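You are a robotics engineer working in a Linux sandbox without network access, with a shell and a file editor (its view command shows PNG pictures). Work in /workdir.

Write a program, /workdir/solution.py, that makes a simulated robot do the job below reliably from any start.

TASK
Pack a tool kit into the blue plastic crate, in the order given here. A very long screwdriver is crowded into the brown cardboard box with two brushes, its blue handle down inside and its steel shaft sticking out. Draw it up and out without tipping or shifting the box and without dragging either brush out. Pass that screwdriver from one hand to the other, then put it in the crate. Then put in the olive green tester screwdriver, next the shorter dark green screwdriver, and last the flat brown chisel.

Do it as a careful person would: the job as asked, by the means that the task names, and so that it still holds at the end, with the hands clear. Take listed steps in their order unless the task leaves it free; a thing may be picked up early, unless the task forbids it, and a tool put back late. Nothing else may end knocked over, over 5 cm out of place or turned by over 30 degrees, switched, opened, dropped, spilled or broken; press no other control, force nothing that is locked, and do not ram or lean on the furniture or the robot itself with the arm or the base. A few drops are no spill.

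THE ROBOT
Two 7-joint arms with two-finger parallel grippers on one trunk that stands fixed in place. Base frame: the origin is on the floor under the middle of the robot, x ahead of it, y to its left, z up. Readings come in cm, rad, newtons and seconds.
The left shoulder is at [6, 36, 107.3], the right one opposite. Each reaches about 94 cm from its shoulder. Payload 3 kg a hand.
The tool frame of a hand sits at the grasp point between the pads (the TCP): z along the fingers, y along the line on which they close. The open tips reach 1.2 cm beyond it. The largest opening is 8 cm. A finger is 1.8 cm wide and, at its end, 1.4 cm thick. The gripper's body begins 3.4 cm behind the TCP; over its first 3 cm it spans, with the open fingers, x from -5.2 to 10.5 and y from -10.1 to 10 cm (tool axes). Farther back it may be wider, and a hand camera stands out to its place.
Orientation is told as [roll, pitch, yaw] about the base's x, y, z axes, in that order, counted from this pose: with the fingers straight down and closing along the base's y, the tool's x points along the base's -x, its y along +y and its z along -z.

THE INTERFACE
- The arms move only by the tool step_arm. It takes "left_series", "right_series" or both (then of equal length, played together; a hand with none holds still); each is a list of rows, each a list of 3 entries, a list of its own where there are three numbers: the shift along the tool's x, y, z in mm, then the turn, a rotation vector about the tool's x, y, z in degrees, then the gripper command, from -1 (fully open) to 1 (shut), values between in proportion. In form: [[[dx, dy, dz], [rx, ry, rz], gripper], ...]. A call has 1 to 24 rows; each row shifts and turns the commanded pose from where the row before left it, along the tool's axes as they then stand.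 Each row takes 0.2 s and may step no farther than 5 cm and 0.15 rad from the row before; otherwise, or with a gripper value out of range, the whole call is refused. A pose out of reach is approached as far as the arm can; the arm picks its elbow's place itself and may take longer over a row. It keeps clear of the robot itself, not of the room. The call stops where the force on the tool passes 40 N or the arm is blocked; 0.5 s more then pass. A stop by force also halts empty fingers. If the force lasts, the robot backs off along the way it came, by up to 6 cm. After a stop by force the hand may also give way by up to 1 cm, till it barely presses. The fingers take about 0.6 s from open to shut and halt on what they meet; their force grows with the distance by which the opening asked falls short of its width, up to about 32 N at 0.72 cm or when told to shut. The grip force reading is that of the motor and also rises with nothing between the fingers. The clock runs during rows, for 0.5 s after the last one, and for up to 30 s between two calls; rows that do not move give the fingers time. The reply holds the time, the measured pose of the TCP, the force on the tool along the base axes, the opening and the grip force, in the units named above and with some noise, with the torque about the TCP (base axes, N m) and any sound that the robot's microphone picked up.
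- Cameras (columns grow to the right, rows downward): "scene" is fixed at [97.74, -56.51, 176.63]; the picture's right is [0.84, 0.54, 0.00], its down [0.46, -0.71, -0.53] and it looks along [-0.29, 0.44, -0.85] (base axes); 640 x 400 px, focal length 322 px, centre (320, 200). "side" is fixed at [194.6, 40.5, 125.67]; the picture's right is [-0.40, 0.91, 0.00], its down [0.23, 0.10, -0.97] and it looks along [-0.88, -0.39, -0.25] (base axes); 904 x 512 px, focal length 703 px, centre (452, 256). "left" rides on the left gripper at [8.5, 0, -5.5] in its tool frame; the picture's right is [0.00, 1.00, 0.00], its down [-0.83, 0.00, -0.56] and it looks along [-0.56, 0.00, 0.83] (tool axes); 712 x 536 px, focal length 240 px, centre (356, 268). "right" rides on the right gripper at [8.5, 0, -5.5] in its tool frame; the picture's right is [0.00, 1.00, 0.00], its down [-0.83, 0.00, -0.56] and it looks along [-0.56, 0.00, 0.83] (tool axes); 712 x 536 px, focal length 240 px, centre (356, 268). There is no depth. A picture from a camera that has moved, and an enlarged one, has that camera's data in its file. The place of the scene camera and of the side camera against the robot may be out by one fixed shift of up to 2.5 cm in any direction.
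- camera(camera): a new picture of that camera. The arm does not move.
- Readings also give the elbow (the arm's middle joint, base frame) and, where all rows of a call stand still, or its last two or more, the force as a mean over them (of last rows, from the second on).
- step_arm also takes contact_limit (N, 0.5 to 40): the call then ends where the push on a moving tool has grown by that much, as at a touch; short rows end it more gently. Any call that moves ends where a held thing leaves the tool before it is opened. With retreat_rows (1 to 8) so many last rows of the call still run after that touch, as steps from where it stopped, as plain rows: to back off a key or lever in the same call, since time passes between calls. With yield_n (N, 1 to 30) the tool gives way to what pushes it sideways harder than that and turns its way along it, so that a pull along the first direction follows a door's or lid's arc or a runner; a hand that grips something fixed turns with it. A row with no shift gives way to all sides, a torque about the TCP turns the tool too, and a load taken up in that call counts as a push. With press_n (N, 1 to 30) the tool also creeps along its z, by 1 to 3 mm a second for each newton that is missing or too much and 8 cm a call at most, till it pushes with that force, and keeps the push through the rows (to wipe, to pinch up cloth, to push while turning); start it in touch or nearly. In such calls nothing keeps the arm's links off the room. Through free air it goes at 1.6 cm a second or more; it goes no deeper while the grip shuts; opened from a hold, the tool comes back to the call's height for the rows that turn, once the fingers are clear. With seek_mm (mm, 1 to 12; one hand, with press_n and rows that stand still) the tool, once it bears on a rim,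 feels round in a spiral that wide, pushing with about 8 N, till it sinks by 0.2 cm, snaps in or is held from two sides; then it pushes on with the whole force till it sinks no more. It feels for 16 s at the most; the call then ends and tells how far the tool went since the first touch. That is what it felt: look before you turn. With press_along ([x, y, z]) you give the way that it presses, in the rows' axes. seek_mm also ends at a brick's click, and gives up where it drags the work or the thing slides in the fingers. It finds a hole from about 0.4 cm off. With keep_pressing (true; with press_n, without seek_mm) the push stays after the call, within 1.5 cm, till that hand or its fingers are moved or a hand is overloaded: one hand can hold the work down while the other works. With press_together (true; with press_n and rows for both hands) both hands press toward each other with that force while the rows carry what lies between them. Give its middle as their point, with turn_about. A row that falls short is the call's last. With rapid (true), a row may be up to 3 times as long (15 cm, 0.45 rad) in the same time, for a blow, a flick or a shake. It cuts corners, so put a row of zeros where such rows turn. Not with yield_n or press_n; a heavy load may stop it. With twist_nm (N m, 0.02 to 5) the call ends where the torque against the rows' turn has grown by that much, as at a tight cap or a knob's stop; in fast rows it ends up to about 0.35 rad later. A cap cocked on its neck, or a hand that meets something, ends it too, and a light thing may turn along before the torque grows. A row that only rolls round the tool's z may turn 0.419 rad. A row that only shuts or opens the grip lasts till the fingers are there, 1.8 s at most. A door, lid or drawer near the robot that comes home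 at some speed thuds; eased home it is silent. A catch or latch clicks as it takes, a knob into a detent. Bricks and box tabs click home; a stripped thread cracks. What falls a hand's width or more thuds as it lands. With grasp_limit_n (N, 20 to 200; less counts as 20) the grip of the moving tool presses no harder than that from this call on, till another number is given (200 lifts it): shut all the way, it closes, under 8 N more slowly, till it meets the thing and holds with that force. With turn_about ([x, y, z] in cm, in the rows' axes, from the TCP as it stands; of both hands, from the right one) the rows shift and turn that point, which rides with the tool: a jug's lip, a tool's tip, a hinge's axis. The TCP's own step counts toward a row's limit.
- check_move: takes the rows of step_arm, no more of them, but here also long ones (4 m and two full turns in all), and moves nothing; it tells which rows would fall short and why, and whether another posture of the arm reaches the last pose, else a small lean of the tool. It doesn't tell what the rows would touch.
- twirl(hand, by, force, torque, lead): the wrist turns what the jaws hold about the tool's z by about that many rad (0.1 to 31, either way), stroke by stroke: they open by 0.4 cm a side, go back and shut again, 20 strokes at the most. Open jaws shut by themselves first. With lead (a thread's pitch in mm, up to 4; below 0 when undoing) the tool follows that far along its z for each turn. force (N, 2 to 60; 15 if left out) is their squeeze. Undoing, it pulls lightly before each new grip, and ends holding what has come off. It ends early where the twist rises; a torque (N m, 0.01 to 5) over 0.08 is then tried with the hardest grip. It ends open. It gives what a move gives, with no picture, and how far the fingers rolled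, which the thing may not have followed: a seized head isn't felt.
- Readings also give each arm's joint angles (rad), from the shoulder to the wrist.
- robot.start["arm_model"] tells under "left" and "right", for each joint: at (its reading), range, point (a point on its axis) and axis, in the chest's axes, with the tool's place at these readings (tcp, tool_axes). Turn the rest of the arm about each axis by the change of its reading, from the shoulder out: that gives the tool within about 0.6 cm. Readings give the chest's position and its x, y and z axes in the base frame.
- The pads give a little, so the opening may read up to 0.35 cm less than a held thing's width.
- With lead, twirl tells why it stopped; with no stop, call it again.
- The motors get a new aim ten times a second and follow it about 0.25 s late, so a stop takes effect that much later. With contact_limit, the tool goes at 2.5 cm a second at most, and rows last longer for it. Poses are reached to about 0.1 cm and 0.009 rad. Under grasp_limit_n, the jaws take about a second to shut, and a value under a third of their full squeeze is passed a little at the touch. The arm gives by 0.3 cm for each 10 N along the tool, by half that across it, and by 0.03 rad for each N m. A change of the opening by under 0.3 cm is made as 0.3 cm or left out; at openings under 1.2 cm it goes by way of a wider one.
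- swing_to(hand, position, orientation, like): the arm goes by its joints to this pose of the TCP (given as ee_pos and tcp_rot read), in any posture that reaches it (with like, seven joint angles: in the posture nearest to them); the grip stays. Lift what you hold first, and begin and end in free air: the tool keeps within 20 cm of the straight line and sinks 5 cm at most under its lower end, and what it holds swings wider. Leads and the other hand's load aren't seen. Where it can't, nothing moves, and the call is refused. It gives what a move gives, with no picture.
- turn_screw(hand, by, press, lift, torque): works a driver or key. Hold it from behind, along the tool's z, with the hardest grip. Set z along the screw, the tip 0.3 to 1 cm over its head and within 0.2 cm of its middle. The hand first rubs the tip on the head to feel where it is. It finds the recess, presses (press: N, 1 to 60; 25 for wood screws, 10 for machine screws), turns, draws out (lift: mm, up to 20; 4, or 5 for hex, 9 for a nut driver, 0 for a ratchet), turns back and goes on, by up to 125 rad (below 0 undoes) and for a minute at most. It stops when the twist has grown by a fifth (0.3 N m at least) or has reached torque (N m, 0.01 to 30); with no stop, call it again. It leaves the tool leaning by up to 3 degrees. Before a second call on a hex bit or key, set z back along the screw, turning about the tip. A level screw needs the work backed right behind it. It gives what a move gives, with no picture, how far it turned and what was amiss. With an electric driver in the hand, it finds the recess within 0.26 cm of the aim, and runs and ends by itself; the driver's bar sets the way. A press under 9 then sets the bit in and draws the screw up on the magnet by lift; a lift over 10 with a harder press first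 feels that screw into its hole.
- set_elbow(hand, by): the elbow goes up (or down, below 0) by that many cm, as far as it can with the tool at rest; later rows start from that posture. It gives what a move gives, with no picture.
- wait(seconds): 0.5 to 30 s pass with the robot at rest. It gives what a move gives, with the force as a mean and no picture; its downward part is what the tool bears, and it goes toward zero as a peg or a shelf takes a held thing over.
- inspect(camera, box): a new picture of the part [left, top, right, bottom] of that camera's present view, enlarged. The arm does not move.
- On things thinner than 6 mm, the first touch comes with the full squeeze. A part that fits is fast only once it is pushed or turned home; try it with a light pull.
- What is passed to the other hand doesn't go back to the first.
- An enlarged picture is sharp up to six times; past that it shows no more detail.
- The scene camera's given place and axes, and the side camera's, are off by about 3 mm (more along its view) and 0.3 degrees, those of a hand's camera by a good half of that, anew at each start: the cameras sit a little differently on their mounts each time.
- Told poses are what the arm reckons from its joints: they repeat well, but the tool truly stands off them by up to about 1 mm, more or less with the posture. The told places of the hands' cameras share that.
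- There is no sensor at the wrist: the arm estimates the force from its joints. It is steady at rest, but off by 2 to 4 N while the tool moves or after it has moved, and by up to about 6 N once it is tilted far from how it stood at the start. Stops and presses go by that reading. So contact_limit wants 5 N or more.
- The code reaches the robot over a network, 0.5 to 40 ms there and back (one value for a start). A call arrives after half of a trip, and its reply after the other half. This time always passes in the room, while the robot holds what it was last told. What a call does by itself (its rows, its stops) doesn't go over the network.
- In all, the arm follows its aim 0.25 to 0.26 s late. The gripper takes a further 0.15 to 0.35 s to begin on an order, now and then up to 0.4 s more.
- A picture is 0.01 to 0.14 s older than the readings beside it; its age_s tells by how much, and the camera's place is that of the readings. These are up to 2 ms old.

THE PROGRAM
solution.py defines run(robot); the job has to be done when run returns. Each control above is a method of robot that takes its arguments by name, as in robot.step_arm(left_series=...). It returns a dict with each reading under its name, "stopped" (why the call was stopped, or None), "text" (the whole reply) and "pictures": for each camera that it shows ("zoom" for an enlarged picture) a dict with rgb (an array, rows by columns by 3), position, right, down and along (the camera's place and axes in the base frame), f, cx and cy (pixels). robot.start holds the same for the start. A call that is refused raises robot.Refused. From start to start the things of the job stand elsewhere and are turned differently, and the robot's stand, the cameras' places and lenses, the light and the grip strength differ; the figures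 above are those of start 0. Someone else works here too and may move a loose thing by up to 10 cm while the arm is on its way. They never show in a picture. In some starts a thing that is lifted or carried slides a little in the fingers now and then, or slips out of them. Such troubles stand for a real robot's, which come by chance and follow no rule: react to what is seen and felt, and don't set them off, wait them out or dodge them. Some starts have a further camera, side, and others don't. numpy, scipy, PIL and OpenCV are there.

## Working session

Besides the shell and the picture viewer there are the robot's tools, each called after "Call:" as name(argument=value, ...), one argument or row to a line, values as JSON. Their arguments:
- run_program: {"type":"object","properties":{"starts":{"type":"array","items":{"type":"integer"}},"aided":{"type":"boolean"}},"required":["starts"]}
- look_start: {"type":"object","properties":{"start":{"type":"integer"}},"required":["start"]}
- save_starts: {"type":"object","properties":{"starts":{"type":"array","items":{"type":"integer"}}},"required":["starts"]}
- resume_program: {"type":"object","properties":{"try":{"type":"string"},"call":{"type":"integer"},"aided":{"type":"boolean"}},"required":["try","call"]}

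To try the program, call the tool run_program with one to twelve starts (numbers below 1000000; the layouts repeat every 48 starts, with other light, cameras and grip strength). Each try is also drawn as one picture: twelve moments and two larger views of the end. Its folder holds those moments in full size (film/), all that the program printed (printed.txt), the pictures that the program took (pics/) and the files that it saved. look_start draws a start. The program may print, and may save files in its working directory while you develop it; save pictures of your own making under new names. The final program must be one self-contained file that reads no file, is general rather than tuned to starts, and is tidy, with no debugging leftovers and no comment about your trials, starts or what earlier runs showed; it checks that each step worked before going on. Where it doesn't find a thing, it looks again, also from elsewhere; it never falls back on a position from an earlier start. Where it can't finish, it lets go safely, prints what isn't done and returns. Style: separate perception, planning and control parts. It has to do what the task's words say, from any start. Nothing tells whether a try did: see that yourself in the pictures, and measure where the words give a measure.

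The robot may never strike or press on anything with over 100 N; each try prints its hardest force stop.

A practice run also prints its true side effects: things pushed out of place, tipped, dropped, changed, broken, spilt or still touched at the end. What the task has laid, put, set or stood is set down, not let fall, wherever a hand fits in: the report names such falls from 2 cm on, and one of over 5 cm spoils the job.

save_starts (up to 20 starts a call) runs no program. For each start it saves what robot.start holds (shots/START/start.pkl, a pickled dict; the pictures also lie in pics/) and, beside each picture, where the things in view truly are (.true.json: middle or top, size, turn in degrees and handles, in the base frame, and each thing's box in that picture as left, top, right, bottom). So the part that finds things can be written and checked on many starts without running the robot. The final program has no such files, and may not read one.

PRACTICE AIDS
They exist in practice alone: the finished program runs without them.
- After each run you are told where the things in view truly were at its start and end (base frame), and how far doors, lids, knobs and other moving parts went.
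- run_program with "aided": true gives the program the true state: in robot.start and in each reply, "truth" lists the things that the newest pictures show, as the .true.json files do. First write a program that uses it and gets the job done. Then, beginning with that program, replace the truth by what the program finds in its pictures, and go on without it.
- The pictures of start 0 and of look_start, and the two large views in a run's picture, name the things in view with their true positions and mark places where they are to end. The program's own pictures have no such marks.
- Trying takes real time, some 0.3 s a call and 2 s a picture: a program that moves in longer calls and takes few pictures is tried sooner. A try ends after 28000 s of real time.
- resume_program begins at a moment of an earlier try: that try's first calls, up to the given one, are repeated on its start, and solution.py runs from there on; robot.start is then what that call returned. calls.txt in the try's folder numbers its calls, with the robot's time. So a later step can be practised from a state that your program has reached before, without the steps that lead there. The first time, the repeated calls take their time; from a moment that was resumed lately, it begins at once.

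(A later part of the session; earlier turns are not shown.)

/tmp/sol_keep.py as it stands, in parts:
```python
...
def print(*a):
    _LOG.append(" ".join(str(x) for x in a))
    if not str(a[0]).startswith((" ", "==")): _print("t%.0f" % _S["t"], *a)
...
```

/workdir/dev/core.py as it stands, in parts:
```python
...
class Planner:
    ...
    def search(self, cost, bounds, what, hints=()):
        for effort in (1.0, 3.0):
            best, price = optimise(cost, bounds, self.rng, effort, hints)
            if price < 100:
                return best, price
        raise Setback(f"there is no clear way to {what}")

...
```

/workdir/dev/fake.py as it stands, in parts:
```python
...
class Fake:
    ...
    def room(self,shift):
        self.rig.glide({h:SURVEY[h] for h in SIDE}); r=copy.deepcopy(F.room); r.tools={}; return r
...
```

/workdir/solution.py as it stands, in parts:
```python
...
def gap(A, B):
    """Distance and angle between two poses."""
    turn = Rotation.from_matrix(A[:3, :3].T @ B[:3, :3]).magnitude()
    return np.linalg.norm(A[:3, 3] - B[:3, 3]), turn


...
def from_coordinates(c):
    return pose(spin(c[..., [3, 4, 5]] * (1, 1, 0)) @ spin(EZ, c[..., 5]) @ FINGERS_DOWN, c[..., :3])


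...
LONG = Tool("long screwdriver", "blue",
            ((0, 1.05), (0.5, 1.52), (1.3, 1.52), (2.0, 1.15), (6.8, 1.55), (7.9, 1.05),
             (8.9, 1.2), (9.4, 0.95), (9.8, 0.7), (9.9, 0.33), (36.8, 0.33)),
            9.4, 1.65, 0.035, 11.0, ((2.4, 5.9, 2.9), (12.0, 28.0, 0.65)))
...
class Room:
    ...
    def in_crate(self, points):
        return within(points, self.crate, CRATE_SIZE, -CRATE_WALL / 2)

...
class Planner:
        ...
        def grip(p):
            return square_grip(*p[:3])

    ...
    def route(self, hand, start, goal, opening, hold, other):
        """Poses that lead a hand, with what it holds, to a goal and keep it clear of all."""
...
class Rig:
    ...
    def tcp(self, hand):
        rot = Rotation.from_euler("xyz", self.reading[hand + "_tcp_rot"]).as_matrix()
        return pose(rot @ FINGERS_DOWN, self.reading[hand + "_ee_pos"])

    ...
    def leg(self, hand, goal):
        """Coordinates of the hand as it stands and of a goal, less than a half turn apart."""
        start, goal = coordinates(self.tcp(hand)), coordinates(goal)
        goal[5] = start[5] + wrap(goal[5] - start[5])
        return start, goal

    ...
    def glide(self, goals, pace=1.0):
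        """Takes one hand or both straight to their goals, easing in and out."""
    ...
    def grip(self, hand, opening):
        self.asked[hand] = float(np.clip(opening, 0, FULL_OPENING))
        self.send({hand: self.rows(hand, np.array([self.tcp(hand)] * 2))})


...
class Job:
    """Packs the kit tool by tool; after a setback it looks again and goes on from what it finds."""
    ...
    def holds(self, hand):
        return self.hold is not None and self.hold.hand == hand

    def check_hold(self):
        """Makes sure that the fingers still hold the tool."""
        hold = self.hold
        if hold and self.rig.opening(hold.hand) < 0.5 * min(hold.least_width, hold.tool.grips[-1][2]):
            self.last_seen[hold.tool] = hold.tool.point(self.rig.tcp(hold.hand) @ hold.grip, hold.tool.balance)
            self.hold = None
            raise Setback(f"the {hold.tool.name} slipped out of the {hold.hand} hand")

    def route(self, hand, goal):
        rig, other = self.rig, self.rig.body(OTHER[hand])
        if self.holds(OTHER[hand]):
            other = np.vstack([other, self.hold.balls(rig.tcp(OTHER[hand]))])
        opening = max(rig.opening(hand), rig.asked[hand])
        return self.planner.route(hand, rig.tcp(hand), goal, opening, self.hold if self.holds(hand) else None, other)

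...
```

```bash
cd /workdir; cat > /tmp/sl.py <<'E'
import glob,re,numpy as np
from collections import Counter
rows=[];runs=0
for f in sorted(glob.glob('/workdir/runs/0[34]*_start*/log.txt')):
    if int(f.split('/')[3][:3])<34: continue
    runs+=1; crate=None; tool=None; step=None
    for l in open(f):
        m=re.search(r'room level \S+ crate \[\s*(\S+)\s+(\S+)\s*\] (\S+)',l)
        if m: crate=[float(x) for x in m.groups()]
        if l.startswith('== fetch'): tool=l.split()[2]
        if l.startswith('== '): step=l.split()[1]
        if l.startswith('    #') and 'left the tool' in l:
            p=np.array(eval(re.search(r'\[[^\]]*\]',l).group(0))); a=np.radians(crate[2]); d=p[:2]-crate[:2]
            x,y=d@[np.cos(a),np.sin(a)],d@[-np.sin(a),np.cos(a)]
            out=max(abs(x)-20,abs(y)-15)
            rows.append((tool,step,'over' if out<-2 else 'rim' if out<4 else 'bench',p[2]-75))
print(runs,len(rows)); print(Counter((r[0],r[2]) for r in rows)); print(Counter(r[1] for r in rows)); print(np.percentile([r[3] for r in rows],[10,25,50,75,90]))
E
python3 /tmp/sl.py; cat /tmp/s0_new.txt
```

```text
92 75
Counter({('chisel', 'bench'): 25, ('long', 'bench'): 18, ('tester', 'bench'): 14, ('short', 'bench'): 9, ('long', 'over'): 4, ('short', 'over'): 2, ('tester', 'rim'): 1, ('tester', 'over'): 1, ('short', 'rim'): 1})
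Counter({'stow': 41, 'fetch': 22, 'lay_nearer': 6, 'hand_over': 5, 'recover': 1})
[ 4.52   4.935 11.17  16.78  22.464]
037_start210 8 chisel FALSE [(array([87.4 , 30.41]), 0.36), (array([85.98, 28.95]), 0.01)] ([85.3, 29.4, 76.7], -150.0, 1)
```

```bash
cd /workdir; cat > dev/x_drop.py <<'E'
# dev only: the program itself opens the fingers once per tool somewhere on a carrying route, to practise the recovery
_rng = np.random.default_rng(); _dropped = set(); _follow = Job.follow
def _follow2(self, hand, route):
    rig = self.rig
    if not self.holds(hand) or self.hold.tool in _dropped or _rng.random() < (0.5 if self.hold.tool is LONG else 0.15):
        return _follow(self, hand, route)
    _dropped.add(self.hold.tool)
    pts = [rig.tcp(hand)] + list(route); L = np.r_[0, np.cumsum([gap(a, b)[0] + 1 for a, b in zip(pts, pts[1:])])]
    at = L[-1] * _rng.random() ** 0.6; k = int(np.searchsorted(L, at)) - 1
    _follow(self, hand, route[:k])
    a, b = rig.leg(hand, route[k]); u = (at - L[k]) / (L[k + 1] - L[k])
    rig.glide({hand: from_coordinates(a + (b - a) * u)}, 0.8); self.check_hold()
    T = rig.tcp(hand); print("FORCED", self.hold.tool.name, T[:3, 3].round(0), "crate" if self.room.in_crate(T[:3, 3]) else "")
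    rig.grip(hand, self.hold.width + 1.5); rig.grip(hand, 0); self.check_hold()
    _follow(self, hand, route[k:])
Job.follow = _follow2
E
python3 dev/build.py x_drop.py x_log.py; grep -n "^def print\|FORCED" solution.py; cat dev/build.py
```

```text
2491 lines
2506:    T = rig.tcp(hand); print("FORCED", self.hold.tool.name, T[:3, 3].round(0), "crate" if self.room.in_crate(T[:3, 3]) else "")
2516:def print(*a):
import glob,sys
parts=sorted(glob.glob('/workdir/src/*.py'))
src=''.join(open(p).read() for p in parts)
open('/workdir/dev/core.py','w').write(src)
extra=''.join('\n\n'+open('/workdir/dev/'+a).read() for a in sys.argv[1:])
open('/workdir/solution.py','w').write(src+extra)
print(len(src.splitlines()),'lines')
```

Call:
run_program(
  starts=[3019,3022,3024,3027,3030,3033,3036,3039,3042,3045,3048,3051],
  aided=true,
)

```text
start 3019: the program ran to its end; ended at 533 s after 214 calls; force stops 0; side effects: tester screwdriver on the floor; picture: runs/049_start3019/film.png
truly, at the start (base frame, cm): screwdriver middle [71.7, -25.6, 76.1], turned -90.0 degrees; resale crate top [74.7, 21.8, 76.2], turned -88.0 degrees; tester screwdriver middle [51.7, -2.9, 75.7], turned 53.0 degrees; screwdriver middle [61.6, -11.5, 75.8], turned -11.0 degrees; cold chisel middle [55.3, -30.9, 75.5], turned 10.0 degrees; box middle [83.3, -17.9, 82.5], turned 52.0 degrees; hand brush middle [79.6, -22.7, 89.4], turned 52.0 degrees; plastic crate middle [74.7, 21.8, 83.5], turned -88.0 degrees; wire brush middle [76.9, -19.0, 86.1], turned 50.0 degrees
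truly, at the end (base frame, cm): screwdriver middle [77.5, 22.1, 77.2], turned 65.0 degrees; resale crate top [74.7, 21.8, 76.2], turned -88.0 degrees; tester screwdriver middle [73.1, 34.6, 0.7], turned -42.0 degrees; screwdriver middle [61.6, -11.5, 75.8], turned -11.0 degrees; cold chisel middle [55.3, -30.9, 75.5], turned 10.0 degrees; box middle [83.3, -17.9, 82.5], turned 52.0 degrees
t142 FORCED long screwdriver [51. -6. 93.] 
t144 Setback: the long screwdriver slipped out of the right hand.
t318 The long screwdriver is in the crate.
t330 Setback: the tester screwdriver is not where it was seen.
t499 Stopped: the tester screwdriver was not found.
t499 Not packed: tester screwdriver, short screwdriver, chisel.

start 3022: the program ran to its end; ended at 433 s after 180 calls; force stops 0; side effects: none; picture: runs/049_start3022/film.png
truly, at the start (base frame, cm): screwdriver middle [76.7, -30.6, 76.1], turned -90.0 degrees; resale crate top [80.4, 22.1, 76.2], turned -6.0 degrees; tester screwdriver middle [51.7, 6.9, 75.7], turned -135.0 degrees; screwdriver middle [60.9, -7.6, 75.8], turned 61.0 degrees; cold chisel middle [53.4, -20.8, 75.5], turned 63.0 degrees; box middle [103.6, -22.5, 82.5], turned 88.0 degrees
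truly, at the end (base frame, cm): screwdriver middle [80.7, 24.4, 77.2], turned 23.0 degrees; resale crate top [80.4, 22.1, 76.2], turned -6.0 degrees; tester screwdriver middle [82.6, 17.3, 76.9], turned -138.0 degrees; screwdriver middle [75.6, 29.7, 76.9], turned 50.0 degrees; cold chisel middle [75.3, 15.9, 76.7], turned -123.0 degrees; box middle [103.6, -22.5, 82.5], turned 88.0 degrees
t152 The long screwdriver is in the crate.
t182 FORCED tester screwdriver [81. 18. 97.] crate
t184 Setback: the tester screwdriver slipped out of the left hand.
t233 The tester screwdriver is in the crate.
t262 FORCED short screwdriver [67. -8. 97.] 
t264 Setback: the short screwdriver slipped out of the left hand.
t322 The short screwdriver is in the crate.
t356 FORCED chisel [ 70. -10.  98.] 
t358 Setback: the chisel slipped out of the left hand.
t427 The chisel is in the crate.

start 3024: the program ran to its end; ended at 592 s after 260 calls; force stops 0; side effects: none; picture: runs/049_start3024/film.png
truly, at the start (base frame, cm): screwdriver middle [81.7, -30.6, 76.1], turned -90.0 degrees; resale crate top [90.3, 24.7, 76.2], turned -166.0 degrees; tester screwdriver middle [71.6, -8.6, 75.7], turned 43.0 degrees; screwdriver middle [58.2, -15.2, 75.8], turned 177.0 degrees; cold chisel middle [58.2, -36.9, 75.5], turned 118.0 degrees; box middle [103.4, -27.0, 82.5], turned 36.0 degrees
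truly, at the end (base frame, cm): screwdriver middle [90.3, 26.5, 77.2], turned 43.0 degrees; resale crate top [90.3, 24.7, 76.2], turned -166.0 degrees; tester screwdriver middle [81.5, 28.1, 76.9], turned 48.0 degrees; screwdriver middle [72.1, 9.4, 92.7], turned 175.0 degrees; cold chisel middle [58.2, -36.9, 75.5], turned 118.0 degrees; box middle [103.4, -27.0, 82.5], turned 36.0 degrees
t94 FORCED long screwdriver [ 79. -21.  83.] 
t96 Setback: the long screwdriver slipped out of the right hand.
t244 The long screwdriver is in the crate.
t279 FORCED tester screwdriver [76. 13. 98.] crate
t282 Setback: the tester screwdriver slipped out of the left hand.
t345 The tester screwdriver is in the crate.
t376 FORCED short screwdriver [74.  8. 97.] 
t378 Setback: the short screwdriver slipped out of the left hand.
t555 Stopped: the short screwdriver was not found.
t555 Not packed: short screwdriver, chisel.

start 3027: the program ran to its end; ended at 690 s after 221 calls; force stops 0; side effects: none; picture: runs/049_start3027/film.png
truly, at the start (base frame, cm): screwdriver middle [80.4, -31.0, 76.0], turned -71.0 degrees; resale crate top [96.7, 28.0, 76.2], turned -174.0 degrees; tester screwdriver middle [58.7, 4.7, 75.7], turned -178.0 degrees; screwdriver middle [71.1, -10.0, 75.8], turned 165.0 degrees; cold chisel middle [61.5, -35.5, 75.5], turned -127.0 degrees; box middle [89.8, -8.7, 82.5], turned -122.0 degrees
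truly, at the end (base frame, cm): screwdriver middle [96.4, 32.1, 77.2], turned 22.0 degrees; resale crate top [96.8, 28.0, 76.2], turned -174.0 degrees; tester screwdriver middle [89.6, 24.1, 76.9], turned 50.0 degrees; screwdriver middle [95.3, 19.2, 76.9], turned -37.0 degrees; cold chisel middle [61.5, -35.5, 75.5], turned -127.0 degrees; box middle [89.8, -8.7, 82.5], turned -122.0 degrees
t86 FORCED long screwdriver [ 77. -27.  82.] 
t88 Setback: the long screwdriver slipped out of the right hand.
t210 The long screwdriver is in the crate.
t251 FORCED tester screwdriver [61. 12. 89.] 
t253 Setback: the tester screwdriver slipped out of the left hand.
t310 The tester screwdriver is in the crate.
t393 FORCED short screwdriver [85. 18. 97.] crate
t396 Setback: the short screwdriver slipped out of the left hand.
t403 Setback: there is no clear way to take the short screwdriver or to push it.
t434 The tester screwdriver has to make room for the short screwdriver.
t487 Setback: there is no clear way to take the tester screwdriver or to push it.
t518 The long screwdriver has to make room for the tester screwdriver.
t576 Setback: there is no clear route for the left hand.
t591 Setback: there is no clear route for the left hand.
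t606 Setback: there is no clear route for the left hand.
t622 Setback: there is no clear route for the left hand.
t640 Setback: there is no clear route for the left hand.
t656 Setback: there is no clear route for the left hand.
t661 Stopped: the long screwdriver could not be packed.
t661 Not packed: long screwdriver, tester screwdriver, short screwdriver, chisel.

start 3030: the program ran to its end; ended at 1249 s after 375 calls; force stops 0; side effects: chisel was dropped, not set down; cold chisel was let fall 19 cm into its place; picture: runs/049_start3030/film.png
truly, at the start (base frame, cm): screwdriver middle [81.7, -25.6, 76.1], turned -90.0 degrees; resale crate top [78.7, 27.4, 76.2], turned 88.0 degrees; tester screwdriver middle [57.7, 14.9, 75.7], turned 76.0 degrees; screwdriver middle [63.2, -9.3, 75.8], turned -39.0 degrees; cold chisel middle [62.6, -23.3, 75.5], turned -18.0 degrees; box middle [99.5, -9.1, 82.5], turned 136.0 degrees; plastic crate middle [78.7, 27.4, 83.5], turned 88.0 degrees
truly, at the end (base frame, cm): screwdriver middle [79.8, 27.8, 77.2], turned 60.0 degrees; resale crate top [78.7, 27.4, 76.2], turned 89.0 degrees; tester screwdriver middle [73.6, 37.8, 76.9], turned 133.0 degrees; screwdriver middle [84.8, 17.8, 76.9], turned -39.0 degrees; cold chisel middle [70.7, 20.2, 76.7], turned -130.0 degrees; box middle [99.5, -9.1, 82.5], turned 136.0 degrees
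t90 FORCED long screwdriver [ 75. -15.  84.] 
t92 Setback: the long screwdriver slipped out of the right hand.
t133 Setback: a move was stopped: stopped in row 9 (right hand): the held thing left the tool; the commanded pose is now the measured one.
t238 The long screwdriver is in the crate.
t275 FORCED tester screwdriver [55.  8. 95.] 
t277 Setback: the tester screwdriver slipped out of the left hand.
t328 The tester screwdriver is in the crate.
t352 Setback: a move was stopped: stopped in row 6 (left hand): the held thing left the tool; the commanded pose is now the measured one.
t380 FORCED short screwdriver [82. 19. 97.] crate
t382 Setback: the short screwdriver slipped out of the left hand.
t436 The short screwdriver is in the crate.
t471 FORCED chisel [72. 21. 97.] crate
t473 Setback: the chisel slipped out of the left hand.
t511 Setback: the chisel is not where it was seen.
t817 Setback: the chisel is not where it was seen.
t925 Setback: the chisel is not where it was seen.
t1032 Setback: the chisel is not where it was seen.
t1174 Setback: the chisel is not where it was seen.
t1225 Setback: the chisel is not where it was seen.
t1242 The chisel lies in the crate as it fell; no hand can take it up to set it down again.

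start 3033: the program ran to its end; ended at 405 s after 173 calls; force stops 0; side effects: none; picture: runs/049_start3033/film.png
truly, at the start (base frame, cm): screwdriver middle [76.3, -30.5, 76.0], turned -89.0 degrees; resale crate top [74.5, 24.2, 76.2], turned -153.0 degrees; tester screwdriver middle [60.7, -18.3, 75.7], turned 174.0 degrees; screwdriver middle [57.3, -10.9, 75.8], turned -45.0 degrees; cold chisel middle [51.7, -34.1, 75.5], turned -69.0 degrees; box middle [93.7, -24.4, 82.5], turned 4.0 degrees; plastic crate middle [74.5, 24.2, 83.5], turned -153.0 degrees
truly, at the end (base frame, cm): screwdriver middle [75.0, 22.2, 77.2], turned -126.0 degrees; resale crate top [74.5, 24.2, 76.2], turned -153.0 degrees; tester screwdriver middle [66.8, 21.1, 76.9], turned -116.0 degrees; screwdriver middle [69.8, 29.2, 76.9], turned 163.0 degrees; cold chisel middle [82.7, 20.7, 76.7], turned -92.0 degrees; box middle [93.7, -24.4, 82.5], turned 4.0 degrees
t93 FORCED long screwdriver [ 73. -36.  83.] 
t96 Setback: the long screwdriver slipped out of the right hand.
t193 The long screwdriver is in the crate.
t216 Setback: the tester screwdriver no longer lies by the fingers.
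t269 The tester screwdriver is in the crate.
t300 FORCED short screwdriver [76. 16. 97.] crate
t302 Setback: the short screwdriver slipped out of the left hand.
t347 The short screwdriver is in the crate.
t401 The chisel is in the crate.

start 3036: the program ran to its end; ended at 781 s after 244 calls; force stops 0; side effects: none; picture: runs/049_start3036/film.png
truly, at the start (base frame, cm): screwdriver middle [76.7, -30.6, 76.1], turned -90.0 degrees; resale crate top [83.0, 20.4, 76.2], turned -168.0 degrees; tester screwdriver middle [52.1, -1.9, 75.7], turned -31.0 degrees; screwdriver middle [59.4, -16.9, 75.8], turned -104.0 degrees; cold chisel middle [57.7, -37.8, 75.5], turned 70.0 degrees; box middle [98.7, -31.9, 82.5], turned 172.0 degrees
truly, at the end (base frame, cm): screwdriver middle [82.9, 19.8, 77.2], turned -20.0 degrees; resale crate top [83.0, 20.4, 76.2], turned -168.0 degrees; tester screwdriver middle [74.2, 12.8, 76.9], turned -123.0 degrees; screwdriver middle [85.9, 9.1, 76.9], turned -5.0 degrees; cold chisel middle [86.3, 26.9, 76.7], turned -96.0 degrees; box middle [98.7, -31.9, 82.5], turned 172.0 degrees
t89 Setback: a move was stopped: stopped in row 6 (right hand): the held thing left the tool; the commanded pose is now the measured one.
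t143 FORCED long screwdriver [ 70. -32.  82.] 
t145 Setback: the long screwdriver slipped out of the right hand.
t250 The long screwdriver is in the crate.
t279 FORCED tester screwdriver [70. 13. 97.] crate
t282 Setback: the tester screwdriver slipped out of the left hand.
t348 The tester screwdriver is in the crate.
t385 FORCED short screwdriver [ 86.  21. 101.] crate
t387 Setback: the short screwdriver slipped out of the left hand.
t451 Setback: there is no clear way to take the short screwdriver or to push it.
t482 Setback: there is no clear way to take the short screwdriver or to push it.
t513 Setback: there is no clear way to take the short screwdriver or to push it.
t543 Setback: there is no clear way to take the short screwdriver or to push it.
t574 Setback: there is no clear way to take the short screwdriver or to push it.
t605 Setback: there is no clear way to take the short screwdriver or to push it.
t636 The short screwdriver lies in the crate as it fell; no hand can take it up to set it down again.
t673 FORCED chisel [ 60. -22.  81.] 
t675 Setback: the chisel slipped out of the right hand.
t712 Setback: a move was stopped: stopped in row 6 (left hand): the held thing left the tool; the commanded pose is now the measured one.
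t774 The chisel is in the crate.

start 3039: the program ran to its end; ended at 589 s after 239 calls; force stops 0; side effects: none; picture: runs/049_start3039/film.png
truly, at the start (base frame, cm): screwdriver middle [76.7, -20.6, 76.1], turned -90.0 degrees; resale crate top [86.6, 34.5, 76.2], turned 7.0 degrees; tester screwdriver middle [66.5, 7.4, 75.7], turned 35.0 degrees; screwdriver middle [65.3, -6.6, 75.8], turned -148.0 degrees; cold chisel middle [49.8, -3.5, 75.5], turned 99.0 degrees; box middle [101.0, -6.7, 82.5], turned -63.0 degrees
truly, at the end (base frame, cm): screwdriver middle [87.1, 32.7, 77.2], turned -22.0 degrees; resale crate top [86.6, 34.5, 76.2], turned 7.0 degrees; tester screwdriver middle [81.0, 27.5, 76.9], turned -43.0 degrees; screwdriver middle [89.4, 38.2, 76.9], turned 133.0 degrees; cold chisel middle [83.6, 39.8, 76.7], turned -80.0 degrees; box middle [101.0, -6.7, 82.5], turned -63.0 degrees
t88 FORCED long screwdriver [ 73. -11.  87.] 
t90 Setback: the long screwdriver slipped out of the right hand.
t194 The long screwdriver is in the crate.
t224 FORCED tester screwdriver [69. 13. 98.] 
t226 Setback: the tester screwdriver slipped out of the left hand.
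t391 The tester screwdriver is in the crate.
t415 FORCED short screwdriver [72.  4. 91.] 
t417 Setback: the short screwdriver slipped out of the left hand.
t473 The short screwdriver is in the crate.
t502 FORCED chisel [72. 17. 98.] 
t504 Setback: the chisel slipped out of the left hand.
t581 The chisel is in the crate.

start 3042: the program ran to its end; ended at 565 s after 233 calls; force stops 0; side effects: chisel was dropped, not set down; cold chisel was let fall 17 cm into its place; picture: runs/049_start3042/film.png
truly, at the start (base frame, cm): screwdriver middle [81.9, -30.3, 76.0], turned -86.0 degrees; resale crate top [85.9, 23.6, 76.2], turned 162.0 degrees; tester screwdriver middle [64.3, -17.1, 75.7], turned -4.0 degrees; screwdriver middle [66.9, -11.1, 75.8], turned 171.0 degrees; cold chisel middle [59.4, -25.0, 75.5], turned 164.0 degrees; box middle [93.0, -16.1, 82.5], turned 49.0 degrees; plastic crate middle [85.9, 23.6, 83.5], turned 162.0 degrees; hand brush middle [89.0, -20.7, 89.4], turned 49.0 degrees
truly, at the end (base frame, cm): screwdriver middle [89.4, 22.3, 78.1], turned 20.0 degrees; resale crate top [85.9, 23.6, 76.2], turned 162.0 degrees; tester screwdriver middle [80.6, 30.7, 76.9], turned 29.0 degrees; screwdriver middle [85.9, 16.6, 76.9], turned -78.0 degrees; cold chisel middle [86.1, 28.7, 76.7], turned -142.0 degrees; box middle [93.0, -16.1, 82.5], turned 49.0 degrees
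t95 FORCED long screwdriver [ 72. -35.  83.] 
t97 Setback: the long screwdriver slipped out of the right hand.
t199 The long screwdriver is in the crate.
t225 FORCED tester screwdriver [ 65. -10.  84.] 
t227 Setback: the tester screwdriver slipped out of the left hand.
t289 The tester screwdriver is in the crate.
t322 FORCED short screwdriver [80.  8. 98.] 
t324 Setback: the short screwdriver slipped out of the left hand.
t435 The short screwdriver is in the crate.
t464 FORCED chisel [85. 26. 98.] crate
t466 Setback: the chisel slipped out of the left hand.
t560 The chisel is in the crate.

start 3045: the program ran to its end; ended at 1070 s after 291 calls; force stops 0; side effects: none; picture: runs/049_start3045/film.png
truly, at the start (base frame, cm): screwdriver middle [81.7, -25.6, 76.1], turned -90.0 degrees; resale crate top [95.3, 25.9, 76.2], turned -10.0 degrees; tester screwdriver middle [66.2, -4.1, 75.7], turned -16.0 degrees; screwdriver middle [75.1, -6.2, 75.8], turned -96.0 degrees; cold chisel middle [56.6, -17.3, 75.5], turned 73.0 degrees; box middle [108.9, -9.5, 82.5], turned -172.0 degrees
truly, at the end (base frame, cm): screwdriver middle [94.2, 26.2, 77.2], turned 26.0 degrees; resale crate top [95.2, 25.9, 76.2], turned -10.0 degrees; tester screwdriver middle [88.1, 26.9, 76.9], turned -3.0 degrees; screwdriver middle [81.9, 23.0, 76.9], turned 3.0 degrees; cold chisel middle [84.5, 30.1, 76.7], turned -8.0 degrees; box middle [108.9, -9.5, 82.5], turned -172.0 degrees
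t132 FORCED long screwdriver [69. 12. 99.] 
t134 Setback: the long screwdriver slipped out of the left hand.
t290 The long screwdriver is in the crate.
t318 FORCED tester screwdriver [74. 10. 96.] 
t320 Setback: the tester screwdriver slipped out of the left hand.
t450 The tester screwdriver is in the crate.
t485 FORCED short screwdriver [ 82.  14. 100.] crate
t487 Setback: the short screwdriver slipped out of the left hand.
t543 Setback: there is no clear way to take the short screwdriver or to push it.
t573 The long screwdriver has to make room for the short screwdriver.
t573 Setback: there is no clear way to take the long screwdriver or to push it.
t606 Setback: there is no clear way to take the long screwdriver or to push it.
t625 Setback: there is no clear way to take the long screwdriver or to push it.
t645 Setback: there is no clear way to take the long screwdriver or to push it.
t666 Setback: there is no clear way to take the long screwdriver or to push it.
t690 Setback: there is no clear way to take the long screwdriver or to push it.
t714 The long screwdriver lies in the crate as it fell; no hand can take it up to set it down again.
t766 The tester screwdriver is in the crate.
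t766 Setback: there is no clear way to take the short screwdriver or to push it.
t799 Setback: there is no clear way to take the short screwdriver or to push it.
t830 Setback: there is no clear way to take the short screwdriver or to push it.
t860 Setback: there is no clear way to take the short screwdriver or to push it.
t891 Setback: there is no clear way to take the short screwdriver or to push it.
t922 Setback: there is no clear way to take the short screwdriver or to push it.
t953 The short screwdriver lies in the crate as it fell; no hand can take it up to set it down again.
t979 FORCED chisel [76. 13. 97.] 
t981 Setback: the chisel slipped out of the left hand.
t1062 The chisel is in the crate.

start 3048: the program ran to its end; ended at 1121 s after 360 calls; force stops 0; side effects: none; picture: runs/049_start3048/film.png
truly, at the start (base frame, cm): screwdriver middle [76.7, -20.6, 76.1], turned -90.0 degrees; resale crate top [76.2, 33.1, 76.2], turned 1.0 degrees; tester screwdriver middle [51.7, 7.6, 75.7], turned -99.0 degrees; screwdriver middle [56.4, -4.0, 75.8], turned 142.0 degrees; cold chisel middle [57.9, -34.4, 75.5], turned -92.0 degrees; box middle [93.9, -16.1, 82.5], turned 106.0 degrees
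truly, at the end (base frame, cm): screwdriver middle [75.8, 37.7, 77.2], turned 33.0 degrees; resale crate top [75.4, 37.5, 76.2], turned -1.0 degrees; tester screwdriver middle [69.9, 43.1, 76.9], turned 51.0 degrees; screwdriver middle [79.8, 31.2, 76.9], turned -135.0 degrees; cold chisel middle [85.8, 38.0, 76.7], turned -1.0 degrees; box middle [93.9, -16.1, 82.5], turned 106.0 degrees
t155 The long screwdriver is in the crate.
t197 FORCED tester screwdriver [70.  9. 96.] 
t199 Setback: the tester screwdriver slipped out of the left hand.
t349 Setback: there is no clear way to take the tester screwdriver or to push it.
t530 Setback: there is no clear way to take the tester screwdriver or to push it.
t530 Setback: there is no clear way to take the tester screwdriver or to push it.
t762 Setback: the left hand lost what it held.
t831 The crate has been moved.
t843 Setback: a move was stopped: stopped in row 7 (left hand): the held thing left the tool; the commanded pose is now the measured one.
t879 The crate has been moved.
t918 The tester screwdriver is in the crate.
t942 FORCED short screwdriver [64.  4. 88.] 
t944 Setback: the short screwdriver slipped out of the left hand.
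t1006 The short screwdriver is in the crate.
t1040 FORCED chisel [ 60. -19.  81.] 
t1043 Setback: the chisel slipped out of the right hand.
t1116 The chisel is in the crate.

start 3051: the program ran to its end; ended at 1242 s after 253 calls; force stops 0; side effects: none; picture: runs/049_start3051/film.png
truly, at the start (base frame, cm): screwdriver middle [81.7, -30.6, 76.1], turned -90.0 degrees; resale crate top [98.3, 26.5, 76.2], turned -176.0 degrees; tester screwdriver middle [55.0, -13.9, 75.7], turned -74.0 degrees; screwdriver middle [65.7, -8.3, 75.8], turned 93.0 degrees; cold chisel middle [58.5, -34.7, 75.5], turned -168.0 degrees; box middle [103.2, -8.1, 82.5], turned 101.0 degrees
truly, at the end (base frame, cm): screwdriver middle [99.2, 25.0, 77.2], turned -14.0 degrees; resale crate top [98.3, 26.5, 76.2], turned -176.0 degrees; tester screwdriver middle [89.7, 18.2, 76.9], turned -46.0 degrees; screwdriver middle [102.1, 19.5, 76.9], turned 4.0 degrees; cold chisel middle [88.8, 23.9, 76.7], turned -19.0 degrees; box middle [103.2, -8.1, 82.5], turned 101.0 degrees
g screwdriver or to push it.
t450 Setback: there is no clear way to take the long screwdriver or to push it.
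t472 Setback: there is no clear way to take the long screwdriver or to push it.
t494 Setback: there is no clear way to take the long screwdriver or to push it.
t515 Setback: there is no clear way to take the long screwdriver or to push it.
t537 The long screwdriver lies in the crate as it fell; no hand can take it up to set it down again.
t537 Setback: there is no clear way to take the tester screwdriver or to push it.
t567 The long screwdriver has to make room for the tester screwdriver.
t567 Setback: there is no clear way to take the long screwdriver or to push it.
t598 Setback: there is no clear way to take the long screwdriver or to push it.
t623 Setback: there is no clear way to take the long screwdriver or to push it.
t646 Setback: there is no clear way to take the long screwdriver or to push it.
t670 Setback: there is no clear way to take the long screwdriver or to push it.
t695 Setback: there is no clear way to take the long screwdriver or to push it.
t724 The long screwdriver lies in the crate as it fell; no hand can take it up to set it down again.
t724 Setback: there is no clear way to take the tester screwdriver or to push it.
t754 Setback: there is no clear way to take the tester screwdriver or to push it.
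t785 Setback: there is no clear way to take the tester screwdriver or to push it.
t816 Setback: there is no clear way to take the tester screwdriver or to push it.
t847 Setback: there is no clear way to take the tester screwdriver or to push it.
t878 Setback: there is no clear way to take the tester screwdriver or to push it.
t908 The tester screwdriver lies in the crate as it fell; no hand can take it up to set it down again.
t908 Setback: there is no clear way to take the short screwdriver or to push it.
t939 Setback: there is no clear way to take the short screwdriver or to push it.
t970 Setback: there is no clear way to take the short screwdriver or to push it.
t1000 Setback: there is no clear way to take the short screwdriver or to push it.
t1031 Setback: there is no clear way to take the short screwdriver or to push it.
t1060 Setback: there is no clear way to take the short screwdriver or to push it.
t1088 The short screwdriver lies in the crate as it fell; no hand can take it up to set it down again.
t1121 FORCED chisel [ 60. -29.  80.] 
t1123 Setback: the chisel slipped out of the right hand.
t1233 The chisel is in the crate.
```

```bash
cd /workdir; cat /tmp/s0_new.txt; awk '/FORCED tester/{f=1} f' runs/049_start3048/log.txt | awk '/The tester screwdriver is in/{exit} {print}' | grep -v "^    #.* \(camera\|inspect\)" | grep -v "^    #.*[0-9]r \[" | cut -c1-230 | head -120
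```

```text
037_start210 8 chisel FALSE [(array([87.4 , 30.41]), 0.36), (array([85.98, 28.95]), 0.01)] ([85.3, 29.4, 76.7], -150.0, 1)
[(('chise', 'later', 'FALSE'), 1), (('chise', 'later', 'hit'), 31), (('chise', 'later', 'miss'), 20), (('chise', 'survey', 'hit'), 46), (('long ', 'later', 'hit'), 37), (('long ', 'later', 'miss'), 4), (('long ', 'survey', 'hit'), 46), (('short', 'later', 'hit'), 14), (('short', 'survey', 'hit'), 46), (('teste', 'later', 'hit'), 25), (('teste', 'survey', 'hit'), 46)]
FORCED tester screwdriver [70.  9. 96.] 
Setback: the tester screwdriver slipped out of the left hand.
== recover
== fetch tester screwdriver
  plan look [ 70.31   9.89 103.1    0.62   0.47] cost 0.3 0.3s
  plan look [ 68.25 -16.61 112.61   1.42  -0.12] cost 3.0 0.3s
  sight long screwdriver  true ([76.6, 33.7, 77.2], 33.0, 112) 0.0s
  again long screwdriver  expected [76.65 33.77 77.28] true ([76.6, 33.7, 77.2], 33.0, 112) 0.1s
  sight tester screwdriver [70.35 16.23 75.78] 10 s0.77 e0.80 v1.00 | [64.99 15.25 75.78] -170 s0.35 e0.63 v1.00 true ([70.3, 16.5, 75.7], 10.0, 157) 0.1s
  plan nudge right [-3.54 -0.38 -0.6   7.    1.69 -0.44  0.08] 36.7s
  route left 1 0.1s
  route right 1 0.1s
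    #82 set_elbow {'hand': 'right', 'by': 30} None
  again tester screwdriver [70.34 16.12 75.78] 10 s0.67 e0.73 v0.59 expected [70.35 16.23 75.78] true ([70.3, 16.5, 75.7], 10.0, 157) 0.0s
    #85 t248 r 17r c [58.47, 13.5, 77.7] [ 0.08 -0.44  1.86] w 7.96 F [0.3, 0.3, 0.4]  
    #86 t252 r 23r c [58.58, 13.55, 76.83] [ 0.07 -0.44  1.87] w 7.96 F [0.3, -1.3, 0.6] stopped in row 13 (right hand): the force on the tool changed by as much as was asked; the commanded pose now  
  last tester screwdriver [70.68 16.44 75.7 ] 13 s0.61 e0.67 v0.56 expected [70.34 16.12 75.7 ] true ([70.3, 16.5, 75.7], 10.0, 157)
== push
    #89 t255 r 11r c [63.23, 11.41, 77.08] [ 0.08 -0.44  1.86] w 7.96 F [0.4, -1.3, -0.3]  
    #90 t260 r 22r c [65.42, 7.2, 87.05] [ 0.08 -0.44  1.86] w 7.96 F [0.4, 0.2, -0.7]  
== fetch tester screwdriver
  plan look [ 72.97  23.35 109.47   0.97   0.6 ] cost 2.7 0.1s
  plan look [ 67.61  14.83 104.99   2.74   0.51] cost 2.3 0.1s
  route right 1 0.0s
  again long screwdriver [76.35 33.67 77.28] 33 s0.72 e0.72 v0.87 expected [76.65 33.77 77.28] true ([76.6, 33.7, 77.2], 33.0, 112) 0.1s
  sight tester screwdriver [73.54 16.69 75.78] 17 s0.64 e0.74 v0.83 | [68.29 15.1  75.78] -163 s0.37 e0.63 v1.00 true ([73.3, 16.8, 75.7], 18.0, 157) 0.1s
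  plan nudge right [-1.68 -0.11 -0.6   7.    1.13 -0.5   0.39] 43.6s
  route right 1 0.1s
  again tester screwdriver [73.2  16.2  75.78] 18 s0.67 e0.76 v0.54 expected [73.54 16.69 75.78] true ([73.3, 16.8, 75.7], 18.0, 157) 0.1s
== fetch tester screwdriver
  plan nudge left [ 0.01  0.93 -0.29  7.   -2.3   0.85  0.1 ] 44.8s
  route right 1 0.1s
  route left 2 0.2s
  again tester screwdriver [73.14 17.01 75.78] 19 s0.82 e0.82 v0.65 expected [73.2  16.2  75.78] true ([73.3, 16.8, 75.7], 18.0, 157) 0.0s
== fetch tester screwdriver
Setback: there is no clear way to take the tester screwdriver or to push it.
== recover
== fetch tester screwdriver
  plan look [ 72.48  16.53 107.62  -1.94   0.52] cost 1.6 0.2s
  plan look [ 67.16   5.22 121.22  -1.28   0.6 ] cost 4.5 0.2s
  route left 1 0.1s
  again long screwdriver [76.18 33.79 77.28] 33 s0.64 e0.64 v0.96 expected [76.35 33.67 77.28] true ([76.6, 33.7, 77.2], 33.0, 112) 0.0s
  sight tester screwdriver  true ([73.3, 16.8, 75.7], 18.0, 157) 0.0s
  plan look [ 72.24  16.77 122.7   -1.94   0.53] cost 3.0 0.2s
  plan look [ 73.35 -17.37 112.74   1.58  -0.34] cost 5.8 0.2s
  route left 1 0.0s
  again long screwdriver [76.58 33.97 77.28] 33 s0.64 e0.64 v0.96 expected [76.18 33.79 77.28] true ([76.6, 33.7, 77.2], 33.0, 112) 0.0s
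  sight tester screwdriver [68.16 15.22 75.78] -160 s0.35 e0.64 v0.72 true ([73.3, 16.8, 75.7], 18.0, 157) 0.1s
  plan nudge right [11.72 -0.69 -0.13  7.   -1.75 -0.5   0.37] 30.2s
  route left 1 0.1s
  route right 1 0.1s
  sight tester screwdriver [73.32 16.31 75.78] 18 s0.70 e0.78 v0.55 | [68.18 14.42 75.78] -157 s0.37 e0.60 v0.80 true ([73.3, 16.8, 75.7], 18.0, 157) 0.1s
  again tester screwdriver [73.32 16.31 75.78] 18 s0.70 e0.78 v0.55 | [68.18 14.42 75.78] -157 s0.37 e0.60 v0.80 | [68.2  14.44 75.78] -157 s0.36 e0.60 v0.80 expected [68.16 15.22 75.78] true ([73.3, 16.8, 75.7], 18.0, 157) 0.1s
== fetch tester screwdriver
  plan nudge left [ 0.    0.69  0.05  6.99 -2.2   0.89  0.16] 22.8s
  route right 1 0.0s
  route left 2 0.1s
  again tester screwdriver [73.18 16.98 75.78] 19 s0.82 e0.82 v0.65 expected [73.32 16.31 75.78] true ([73.3, 16.8, 75.7], 18.0, 157) 0.0s
== fetch tester screwdriver
  crate moved False 0.0s match 0.76 [('box', [93.9, -16.1, 82.5]), ('plastic crate', [76.2, 33.1, 83.5])]
  route left 1 0.0s
  route right 1 0.1s
    #126 wait {'seconds': 0.5} None
    #130 wait {'seconds': 0.5} None
    #134 wait {'seconds': 0.5} None
    #138 wait {'seconds': 0.5} None
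    #142 wait {'seconds': 0.5} None
  room level 75.04 crate [76.   33.01] 1.7 box (array([ 93.56, -15.85]), 108) 25238 6s
  sight tester screwdriver [72.87 16.94 75.75] 19 s0.81 e0.83 v0.52 | [67.61 15.15 75.75] -161 s0.41 e0.66 v0.82 | [68.04 14.96 75.75] -159 s0.34 e0.63 v0.76 true ([73.3, 16.8, 75.7], 18.0, 157) 0.1s
  sight short screwdriver [56.41 -3.99 75.8 ] 142 s0.76 e0.77 v1.00 | [55.83 -3.91 75.8 ] 141 s0.58 e0.70 v1.00 | [60.11 -6.9  75.8 ] -38 s0.38 e0.61 v1.00 true ([56.4, -4.0, 75.8], 142.0, 0) 0.1s
  sight chisel [ 57.49 -34.24  75.59] 88 s0.49 e0.53 v1.00 | [ 57.5  -34.26  75.59] 88 s0.48 e0.53 v1.00 | [ 93.79 -37.39  75.59] 90 s0.42 e0.59 v1.00 true ([57.9, -34.4, 75.5], -92.0, 1) 8.9s
Setback: there is no clear way to take the tester screwdriver or to push it.
== recover
== fetch tester screwdriver
Setback: there is no clear way to take the tester screwdriver or to push it.
== recover
== fetch tester screwdriver
  plan look [ 68.04  20.09 113.43  -0.06   0.3 ] cost 1.7 0.2s
  plan look [ 76.79  -4.11 111.91  -1.49   0.6 ] cost 4.6 0.2s
  again long screwdriver [76.03 33.45 77.28] 33 s0.65 e0.65 v1.00 expected [76.58 33.97 77.28] true ([76.6, 33.7, 77.2], 33.0, 112) 0.0s
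  sight tester screwdriver [71.85 16.09 75.75] 16 s0.27 e0.49 v0.55 | [66.81 14.61 75.75] -162 s0.16 e0.37 v0.83 true ([73.3, 16.8, 75.7], 18.0, 157) 0.1s
  plan look [ 76.19  24.54 107.61   1.21   0.6 ] cost 2.6 0.2s
  plan look [ 65.16 -10.86 108.39   1.26  -0.24] cost 4.7 0.1s
  route left 1 0.1s
  again long screwdriver [76.38 33.4  77.28] 33 s0.64 e0.64 v0.96 expected [76.03 33.45 77.28] true ([76.6, 33.7, 77.2], 33.0, 112) 0.0s
  sight tester screwdriver [67.31 14.65 75.75] -162 s0.18 e0.34 v0.73 | [72.02 16.06 75.75] 16 s0.19 e0.35 v0.41 true ([73.3, 16.8, 75.7], 18.0, 157) 0.1s
  plan look [ 87.52  23.38 105.15  -3.14   0.36] cost 3.5 0.2s
  plan look [ 75.54  -1.86 107.84   1.18  -0.18] cost 5.2 0.2s
  route left 2 0.0s
  sight long screwdriver [76.67 33.76 77.25] 33 s0.44 e0.56 v0.87 true ([76.6, 33.7, 77.2], 33.0, 112) 0.1s
  again long screwdriver [76.67 33.75 77.28] 33 s0.44 e0.56 v0.87 | [76.67 33.76 77.25] 33 s0.44 e0.56 v0.87 expected [76.38 33.4  77.28] true ([76.6, 33.7, 77.2], 33.0, 112) 0.2s
  sight tester screwdriver  true ([73.3, 16.8, 75.7], 18.0, 157) 0.0s
  plan look [ 56.52  34.26 113.85  -1.27   0.21] cost 4.5 0.2s
  plan look [ 51.58  -2.17 111.59   1.23  -0.07] cost 4.6 0.2s
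  route left 1 0.1s
  again long screwdriver [76.34 34.05 77.28] 33 s0.63 e0.63 v0.98 expected [76.38 33.4  77.28] true ([76.6, 33.7, 77.2], 33.0, 112) 0.1s
  sight tester screwdriver  true ([73.3, 16.8, 75.7], 18.0, 157) 0.0s
  plan look [ 78.18  41.86 110.98  -1.67   0.24] cost 2.4 0.2s
  plan look [ 70.19   0.85 118.56   1.33  -0.22] cost 6.8 0.2s
  route left 1 0.1s
  again long screwdriver [76.52 34.15 77.28] 33 s0.56 e0.58 v1.00 expected [76.34 34.05 77.28] true ([76.6, 33.7, 77.2], 33.0, 112) 0.0s
  sight tester screwdriver  true ([73.3, 16.8, 75.7], 18.0, 157) 0.0s
  plan look [81.45  5.6  99.28  1.6   0.6 ] cost 3.4 0.1s
  plan look [ 74.09  -8.97 107.43   0.64   0.06] cost 1.9 0.2s
  route right 1 0.1s
  sight long screwdriver  true ([76.6, 33.7, 77.2], 33.0, 112) 0.0s
  again long screwdriver  expected [76.52 34.15 77.28] true ([76.6, 33.7, 77.2], 33.0, 112) 0.1s
  sight tester screwdriver [72.96 16.6  75.75] 17 s0.62 e0.74 v0.66 | [67.69 15.09 75.75] -163 s0.39 e0.64 v0.89 true ([73.3, 16.8, 75.7], 18.0, 157) 0.1s
  plan nudge right [-0.04 -0.89 -0.6   7.    1.6  -0.38  0.07] 26.7s
  route left 1 0.1s
  route right 1 0.1s
    #170 set_elbow {'hand': 'right', 'by': 30} None
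  again tester screwdriver [73.37 16.35 75.75] 17 s0.69 e0.76 v0.57 expected [72.96 16.6  75.75] true ([73.3, 16.8, 75.7], 18.0, 157) 0.0s
    #173 t657 r 17r c [61.85, 12.44, 77.63] [ 0.07 -0.37  1.89] w 7.96 F [0.4, -1.5, 0.6]  
    #174 t660 r 24r c [61.95, 12.52, 76.81] [ 0.06 -0.37  1.89] w 7.96 F [0.6, -0.7, 0.1] stopped in row 14 (right hand): the force on the tool changed by as much as was asked; the commanded pose now  
  last tester screwdriver [73.43 16.66 75.74] 20 s0.64 e0.73 v0.65 expected [73.37 16.35 75.74] true ([73.3, 16.8, 75.7], 18.0, 157)
== push
    #177 t664 r 11r c [66.69, 10.96, 76.92] [ 0.07 -0.37  1.89] w 7.96 F [-0.1, -0.6, -0.3]  
    #178 t669 r 23r c [68.74, 7.36, 87.22] [ 0.07 -0.37  1.89] w 7.96 F [0.9, -0.9, -0.3]  
== fetch tester screwdriver
```

```bash
cd /workdir; awk '/FORCED tester/{f=1} f' runs/049_start3048/log.txt | awk '/The tester screwdriver is in/{exit} {print}' | awk '/#178 /{f=1} f' | grep -v "^    #.* \(camera\|inspect\)\|again long\|sight long\|plan look\|route " | cut -c1-200 | head -60
```

```text
    #178 t669 r 23r c [68.74, 7.36, 87.22] [ 0.07 -0.37  1.89] w 7.96 F [0.9, -0.9, -0.3]  
== fetch tester screwdriver
    #179 t675 r 21r [70.81, 14.72, 101.08] [-0.    0.52  2.88] w 7.96 F [1.5, -0.6, 1.6]  
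    #180 t675 r 1r [70.75, 14.8, 101.08] [0.   0.52 2.88] w 7.96 F [2.3, 0.0, 0.6]  
  sight tester screwdriver [76.06 16.71 75.75] 18 s0.65 e0.74 v0.89 | [70.93 14.83 75.75] -159 s0.34 e0.61 v1.00 true ([75.9, 16.8, 75.7], 19.0, 157) 0.1s
  plan nudge left [ 0.    0.67  0.49  4.72 -2.33  0.84  0.08] 29.6s
    #182 t709 r 16r [60.35, -18.62, 110.93] [-0.34  0.05  1.68] w 7.96 F [2.7, 0.9, 0.1]  
    #183 t713 r 16r [49.9, -52.01, 121.13] [-0.  -0.2  0.5] w 7.96 F [1.7, 1.5, 0.7]  
    #184 t718 l 20r [67.11, 15.24, 99.16] [ 0.36  0.52 -1.54] w 7.98 F [0.1, 1.3, 1.4]  
    #185 t720 l 8r [69.13, 7.06, 84.18] [ 0.08  0.84 -2.01] w 7.98 F [0.9, -0.1, 2.0]  
  again tester screwdriver [75.76 16.99 75.75] 20 s0.80 e0.80 v0.74 expected [76.06 16.71 75.75] true ([75.9, 16.8, 75.7], 19.0, 157) 0.0s
    #187 t721 l 2r [69.88, 8.4, 82.88] [ 0.07  0.84 -2.01] w 7.98 F [0.6, -0.8, 1.2]  
    #188 t725 l 17r c [73.27, 14.12, 77.66] [ 0.08  0.84 -2.  ] w 7.98 F [1.4, 0.4, 1.3]  
    #189 t728 l 24r c [73.32, 14.13, 76.72] [ 0.07  0.84 -2.01] w 7.98 F [0.7, -0.4, 2.1] stopped in row 14 (left hand): the force on the tool changed by as much as was asked; the commanded pose now l
    #190 t729 l 2r [73.33, 14.14, 76.84] [ 0.07  0.84 -2.01] w 7.98 F [1.0, -0.6, 1.2]  
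  last tester screwdriver [75.65 17.03 75.69] 19 s0.71 e0.78 v1.00 expected [76.06 16.71 75.69] true ([75.9, 16.8, 75.7], 19.0, 157)
== push
    #192 t732 l 12r c [77.27, 10.23, 77.0] [ 0.07  0.84 -2.01] w 7.98 F [0.0, 0.5, 0.7]  
    #193 t737 l 23r c [73.05, 3.18, 84.35] [ 0.07  0.84 -2.01] w 7.98 F [0.3, 0.0, -0.2]  
== fetch tester screwdriver
    #194 t740 l 11r [74.75, 16.86, 107.67] [ 0.    0.52 -2.03] w 7.98 F [0.9, -0.7, 1.3]  
    #195 t741 l 1r [74.76, 16.84, 107.66] [ 0.    0.52 -2.03] w 7.98 F [1.0, -0.5, 1.4]  
  sight tester screwdriver [78.72 15.41 75.75] 39 s0.78 e0.80 v0.67 | [74.48 11.95 75.75] -141 s0.33 e0.61 v1.00 true ([78.8, 15.1, 75.7], 39.0, 157) 0.1s
  plan take the tester screwdriver [ 1.72  0.92 -0.7   0.31 -6.87  2.25 -3.14 -0.27  0.2  -1.82] cost 6.2 0.9s
  plan take the tester screwdriver [ 2.31  0.48 -0.72  0.33 65.13  1.94  1.23 -0.1   0.04  0.  ] cost 5.5 1.3s
  plan take the tester screwdriver [  1.53  -0.29  -0.39   0.43  67.57 -10.69   2.    -0.07   0.05   0.  ] cost 6.0 1.2s
    #197 t748 l 10r [71.62, 6.85, 85.06] [ 0.    0.7  -2.15] w 4.58 F [0.6, -0.1, 1.9]  
    #198 set_elbow {'hand': 'left', 'by': 30} None
  again tester screwdriver [78.59 15.37 75.75] 39 s0.80 e0.80 v0.88 expected [78.72 15.41 75.75] true ([78.8, 15.1, 75.7], 39.0, 157) 0.0s
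    #200 t750 l 2r [72.17, 7.77, 83.51] [ 0.    0.7  -2.14] w 4.58 F [-0.6, -0.9, 0.2]  
    #201 t754 l 17r c [75.41, 12.79, 77.34] [ 0.    0.7  -2.15] w 4.58 F [1.0, -0.5, 1.1]  
    #202 t757 l 24r c [75.32, 12.73, 76.54] [ 0.    0.7  -2.15] w 4.58 F [0.9, -0.9, 0.5] stopped in row 13 (left hand): the force on the tool changed by as much as was asked; the commanded pose now l
    #203 t758 l 2r [75.33, 12.75, 76.66] [ 0.    0.7  -2.15] w 4.58 F [0.4, -0.4, 0.8]  
  last tester screwdriver [78.58 15.42 75.75] 39 s0.73 e0.77 v1.00 expected [78.59 15.37 75.75] true ([78.8, 15.1, 75.7], 39.0, 157)
    #205 t759 l 1r [75.35, 12.33, 76.89] [ 0.    0.7  -2.16] w 1.51 F [1.7, -5.3, 3.7]  
    #206 t760 l 1r [75.35, 12.34, 76.9] [ 0.    0.7  -2.16] w 1.51 F [1.5, -5.1, 3.7]  
    #207 t762 l 7r c [75.38, 12.74, 78.97] [-0.    0.7  -2.15] w 0.0 F [0.9, 0.1, 0.5] stopped in row 5 (left hand): the held thing left the tool; the commanded pose is now the measured one 
Setback: the left hand lost what it held.
== recover
    #208 t762 l 1r [75.38, 12.74, 78.99] [-0.    0.7  -2.15] w 0.0 F [0.7, 0.2, 0.6]  
    #209 t763 l 1r [75.38, 12.75, 78.98] [-0.    0.7  -2.15] w 0.0 F [0.7, 0.3, 0.6]  
    #210 t767 l 17r c [72.61, 8.42, 85.08] [-0.    0.7  -2.15] w 0.0 F [-0.6, 0.3, 0.5]  
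== fetch tester screwdriver
    #211 t769 l 7r [74.27, 10.56, 102.83] [-0.    0.6  -2.14] w 0.0 F [0.3, -1.8, 1.5]  
    #212 t771 l 1r [74.29, 10.56, 102.8] [-0.    0.6  -2.14] w 8.01 F [0.1, -1.4, 1.8]  
  sight tester screwdriver [74.14 12.18 75.75] -140 s0.32 e0.60 v1.00 true ([78.4, 15.4, 75.7], 39.0, 157) 0.1s
    #214 t773 l 7r [73.81, 11.5, 119.1] [ 0.    0.6  -2.13] w 8.01 F [-0.6, -0.1, 0.0]  
    #215 t774 l 1r [73.81, 11.49, 119.11] [ 0.01  0.6  -2.13] w 8.01 F [-0.4, -0.2, 0.4]  
  sight tester screwdriver [74.22 12.13 75.75] -139 s0.32 e0.60 v1.00 true ([78.4, 15.4, 75.7], 39.0, 157) 0.1s
    #217 t777 l 9r [84.66, 27.64, 105.13] [-0.    0.34 -2.23] w 8.01 F [-0.1, -1.1, 0.2]  
    #218 t778 l 1r [84.66, 27.62, 105.14] [-0.    0.34 -2.23] w 8.01 F [-0.1, -1.2, 0.1]  
  sight tester screwdriver  true ([78.4, 15.4, 75.7], 39.0, 157) 0.0s
    #220 t783 l 19r [82.91, -1.78, 100.03] [0.   0.46 2.83] w 8.01 F [1.3, 0.3, -0.5]  
    #221 set_elbow {'hand': 'left', 'by': 30} None
    #222 t785 l 1r [82.89, -1.8, 100.02] [0.   0.46 2.84] w 8.01 F [0.3, -0.3, -0.6]  
  sight tester screwdriver [77.44 14.03 75.75] 35 s0.20 e0.41 v0.55 | [74.39 12.15 75.75] -148 s0.32 e0.59 v0.63 true ([78.4, 15.4, 75.7], 39.0, 157) 0.1s
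    #224 t790 l 16r [77.25, 19.12, 104.91] [ 0.1   0.16 -2.35] w 8.01 F [0.4, 0.3, 0.9]  
    #225 t793 l 16r [71.63, 40.03, 109.72] [-0.01  0.25 -1.26] w 8.01 F [0.0, -0.1, 1.8]  
    #226 t794 l 1r [71.63, 40.01, 109.73] [-0.01  0.25 -1.26] w 8.01 F [0.0, 0.0, 1.8]  
  sight tester screwdriver  true ([78.4, 15.4, 75.7], 39.0, 157) 0.0s
```

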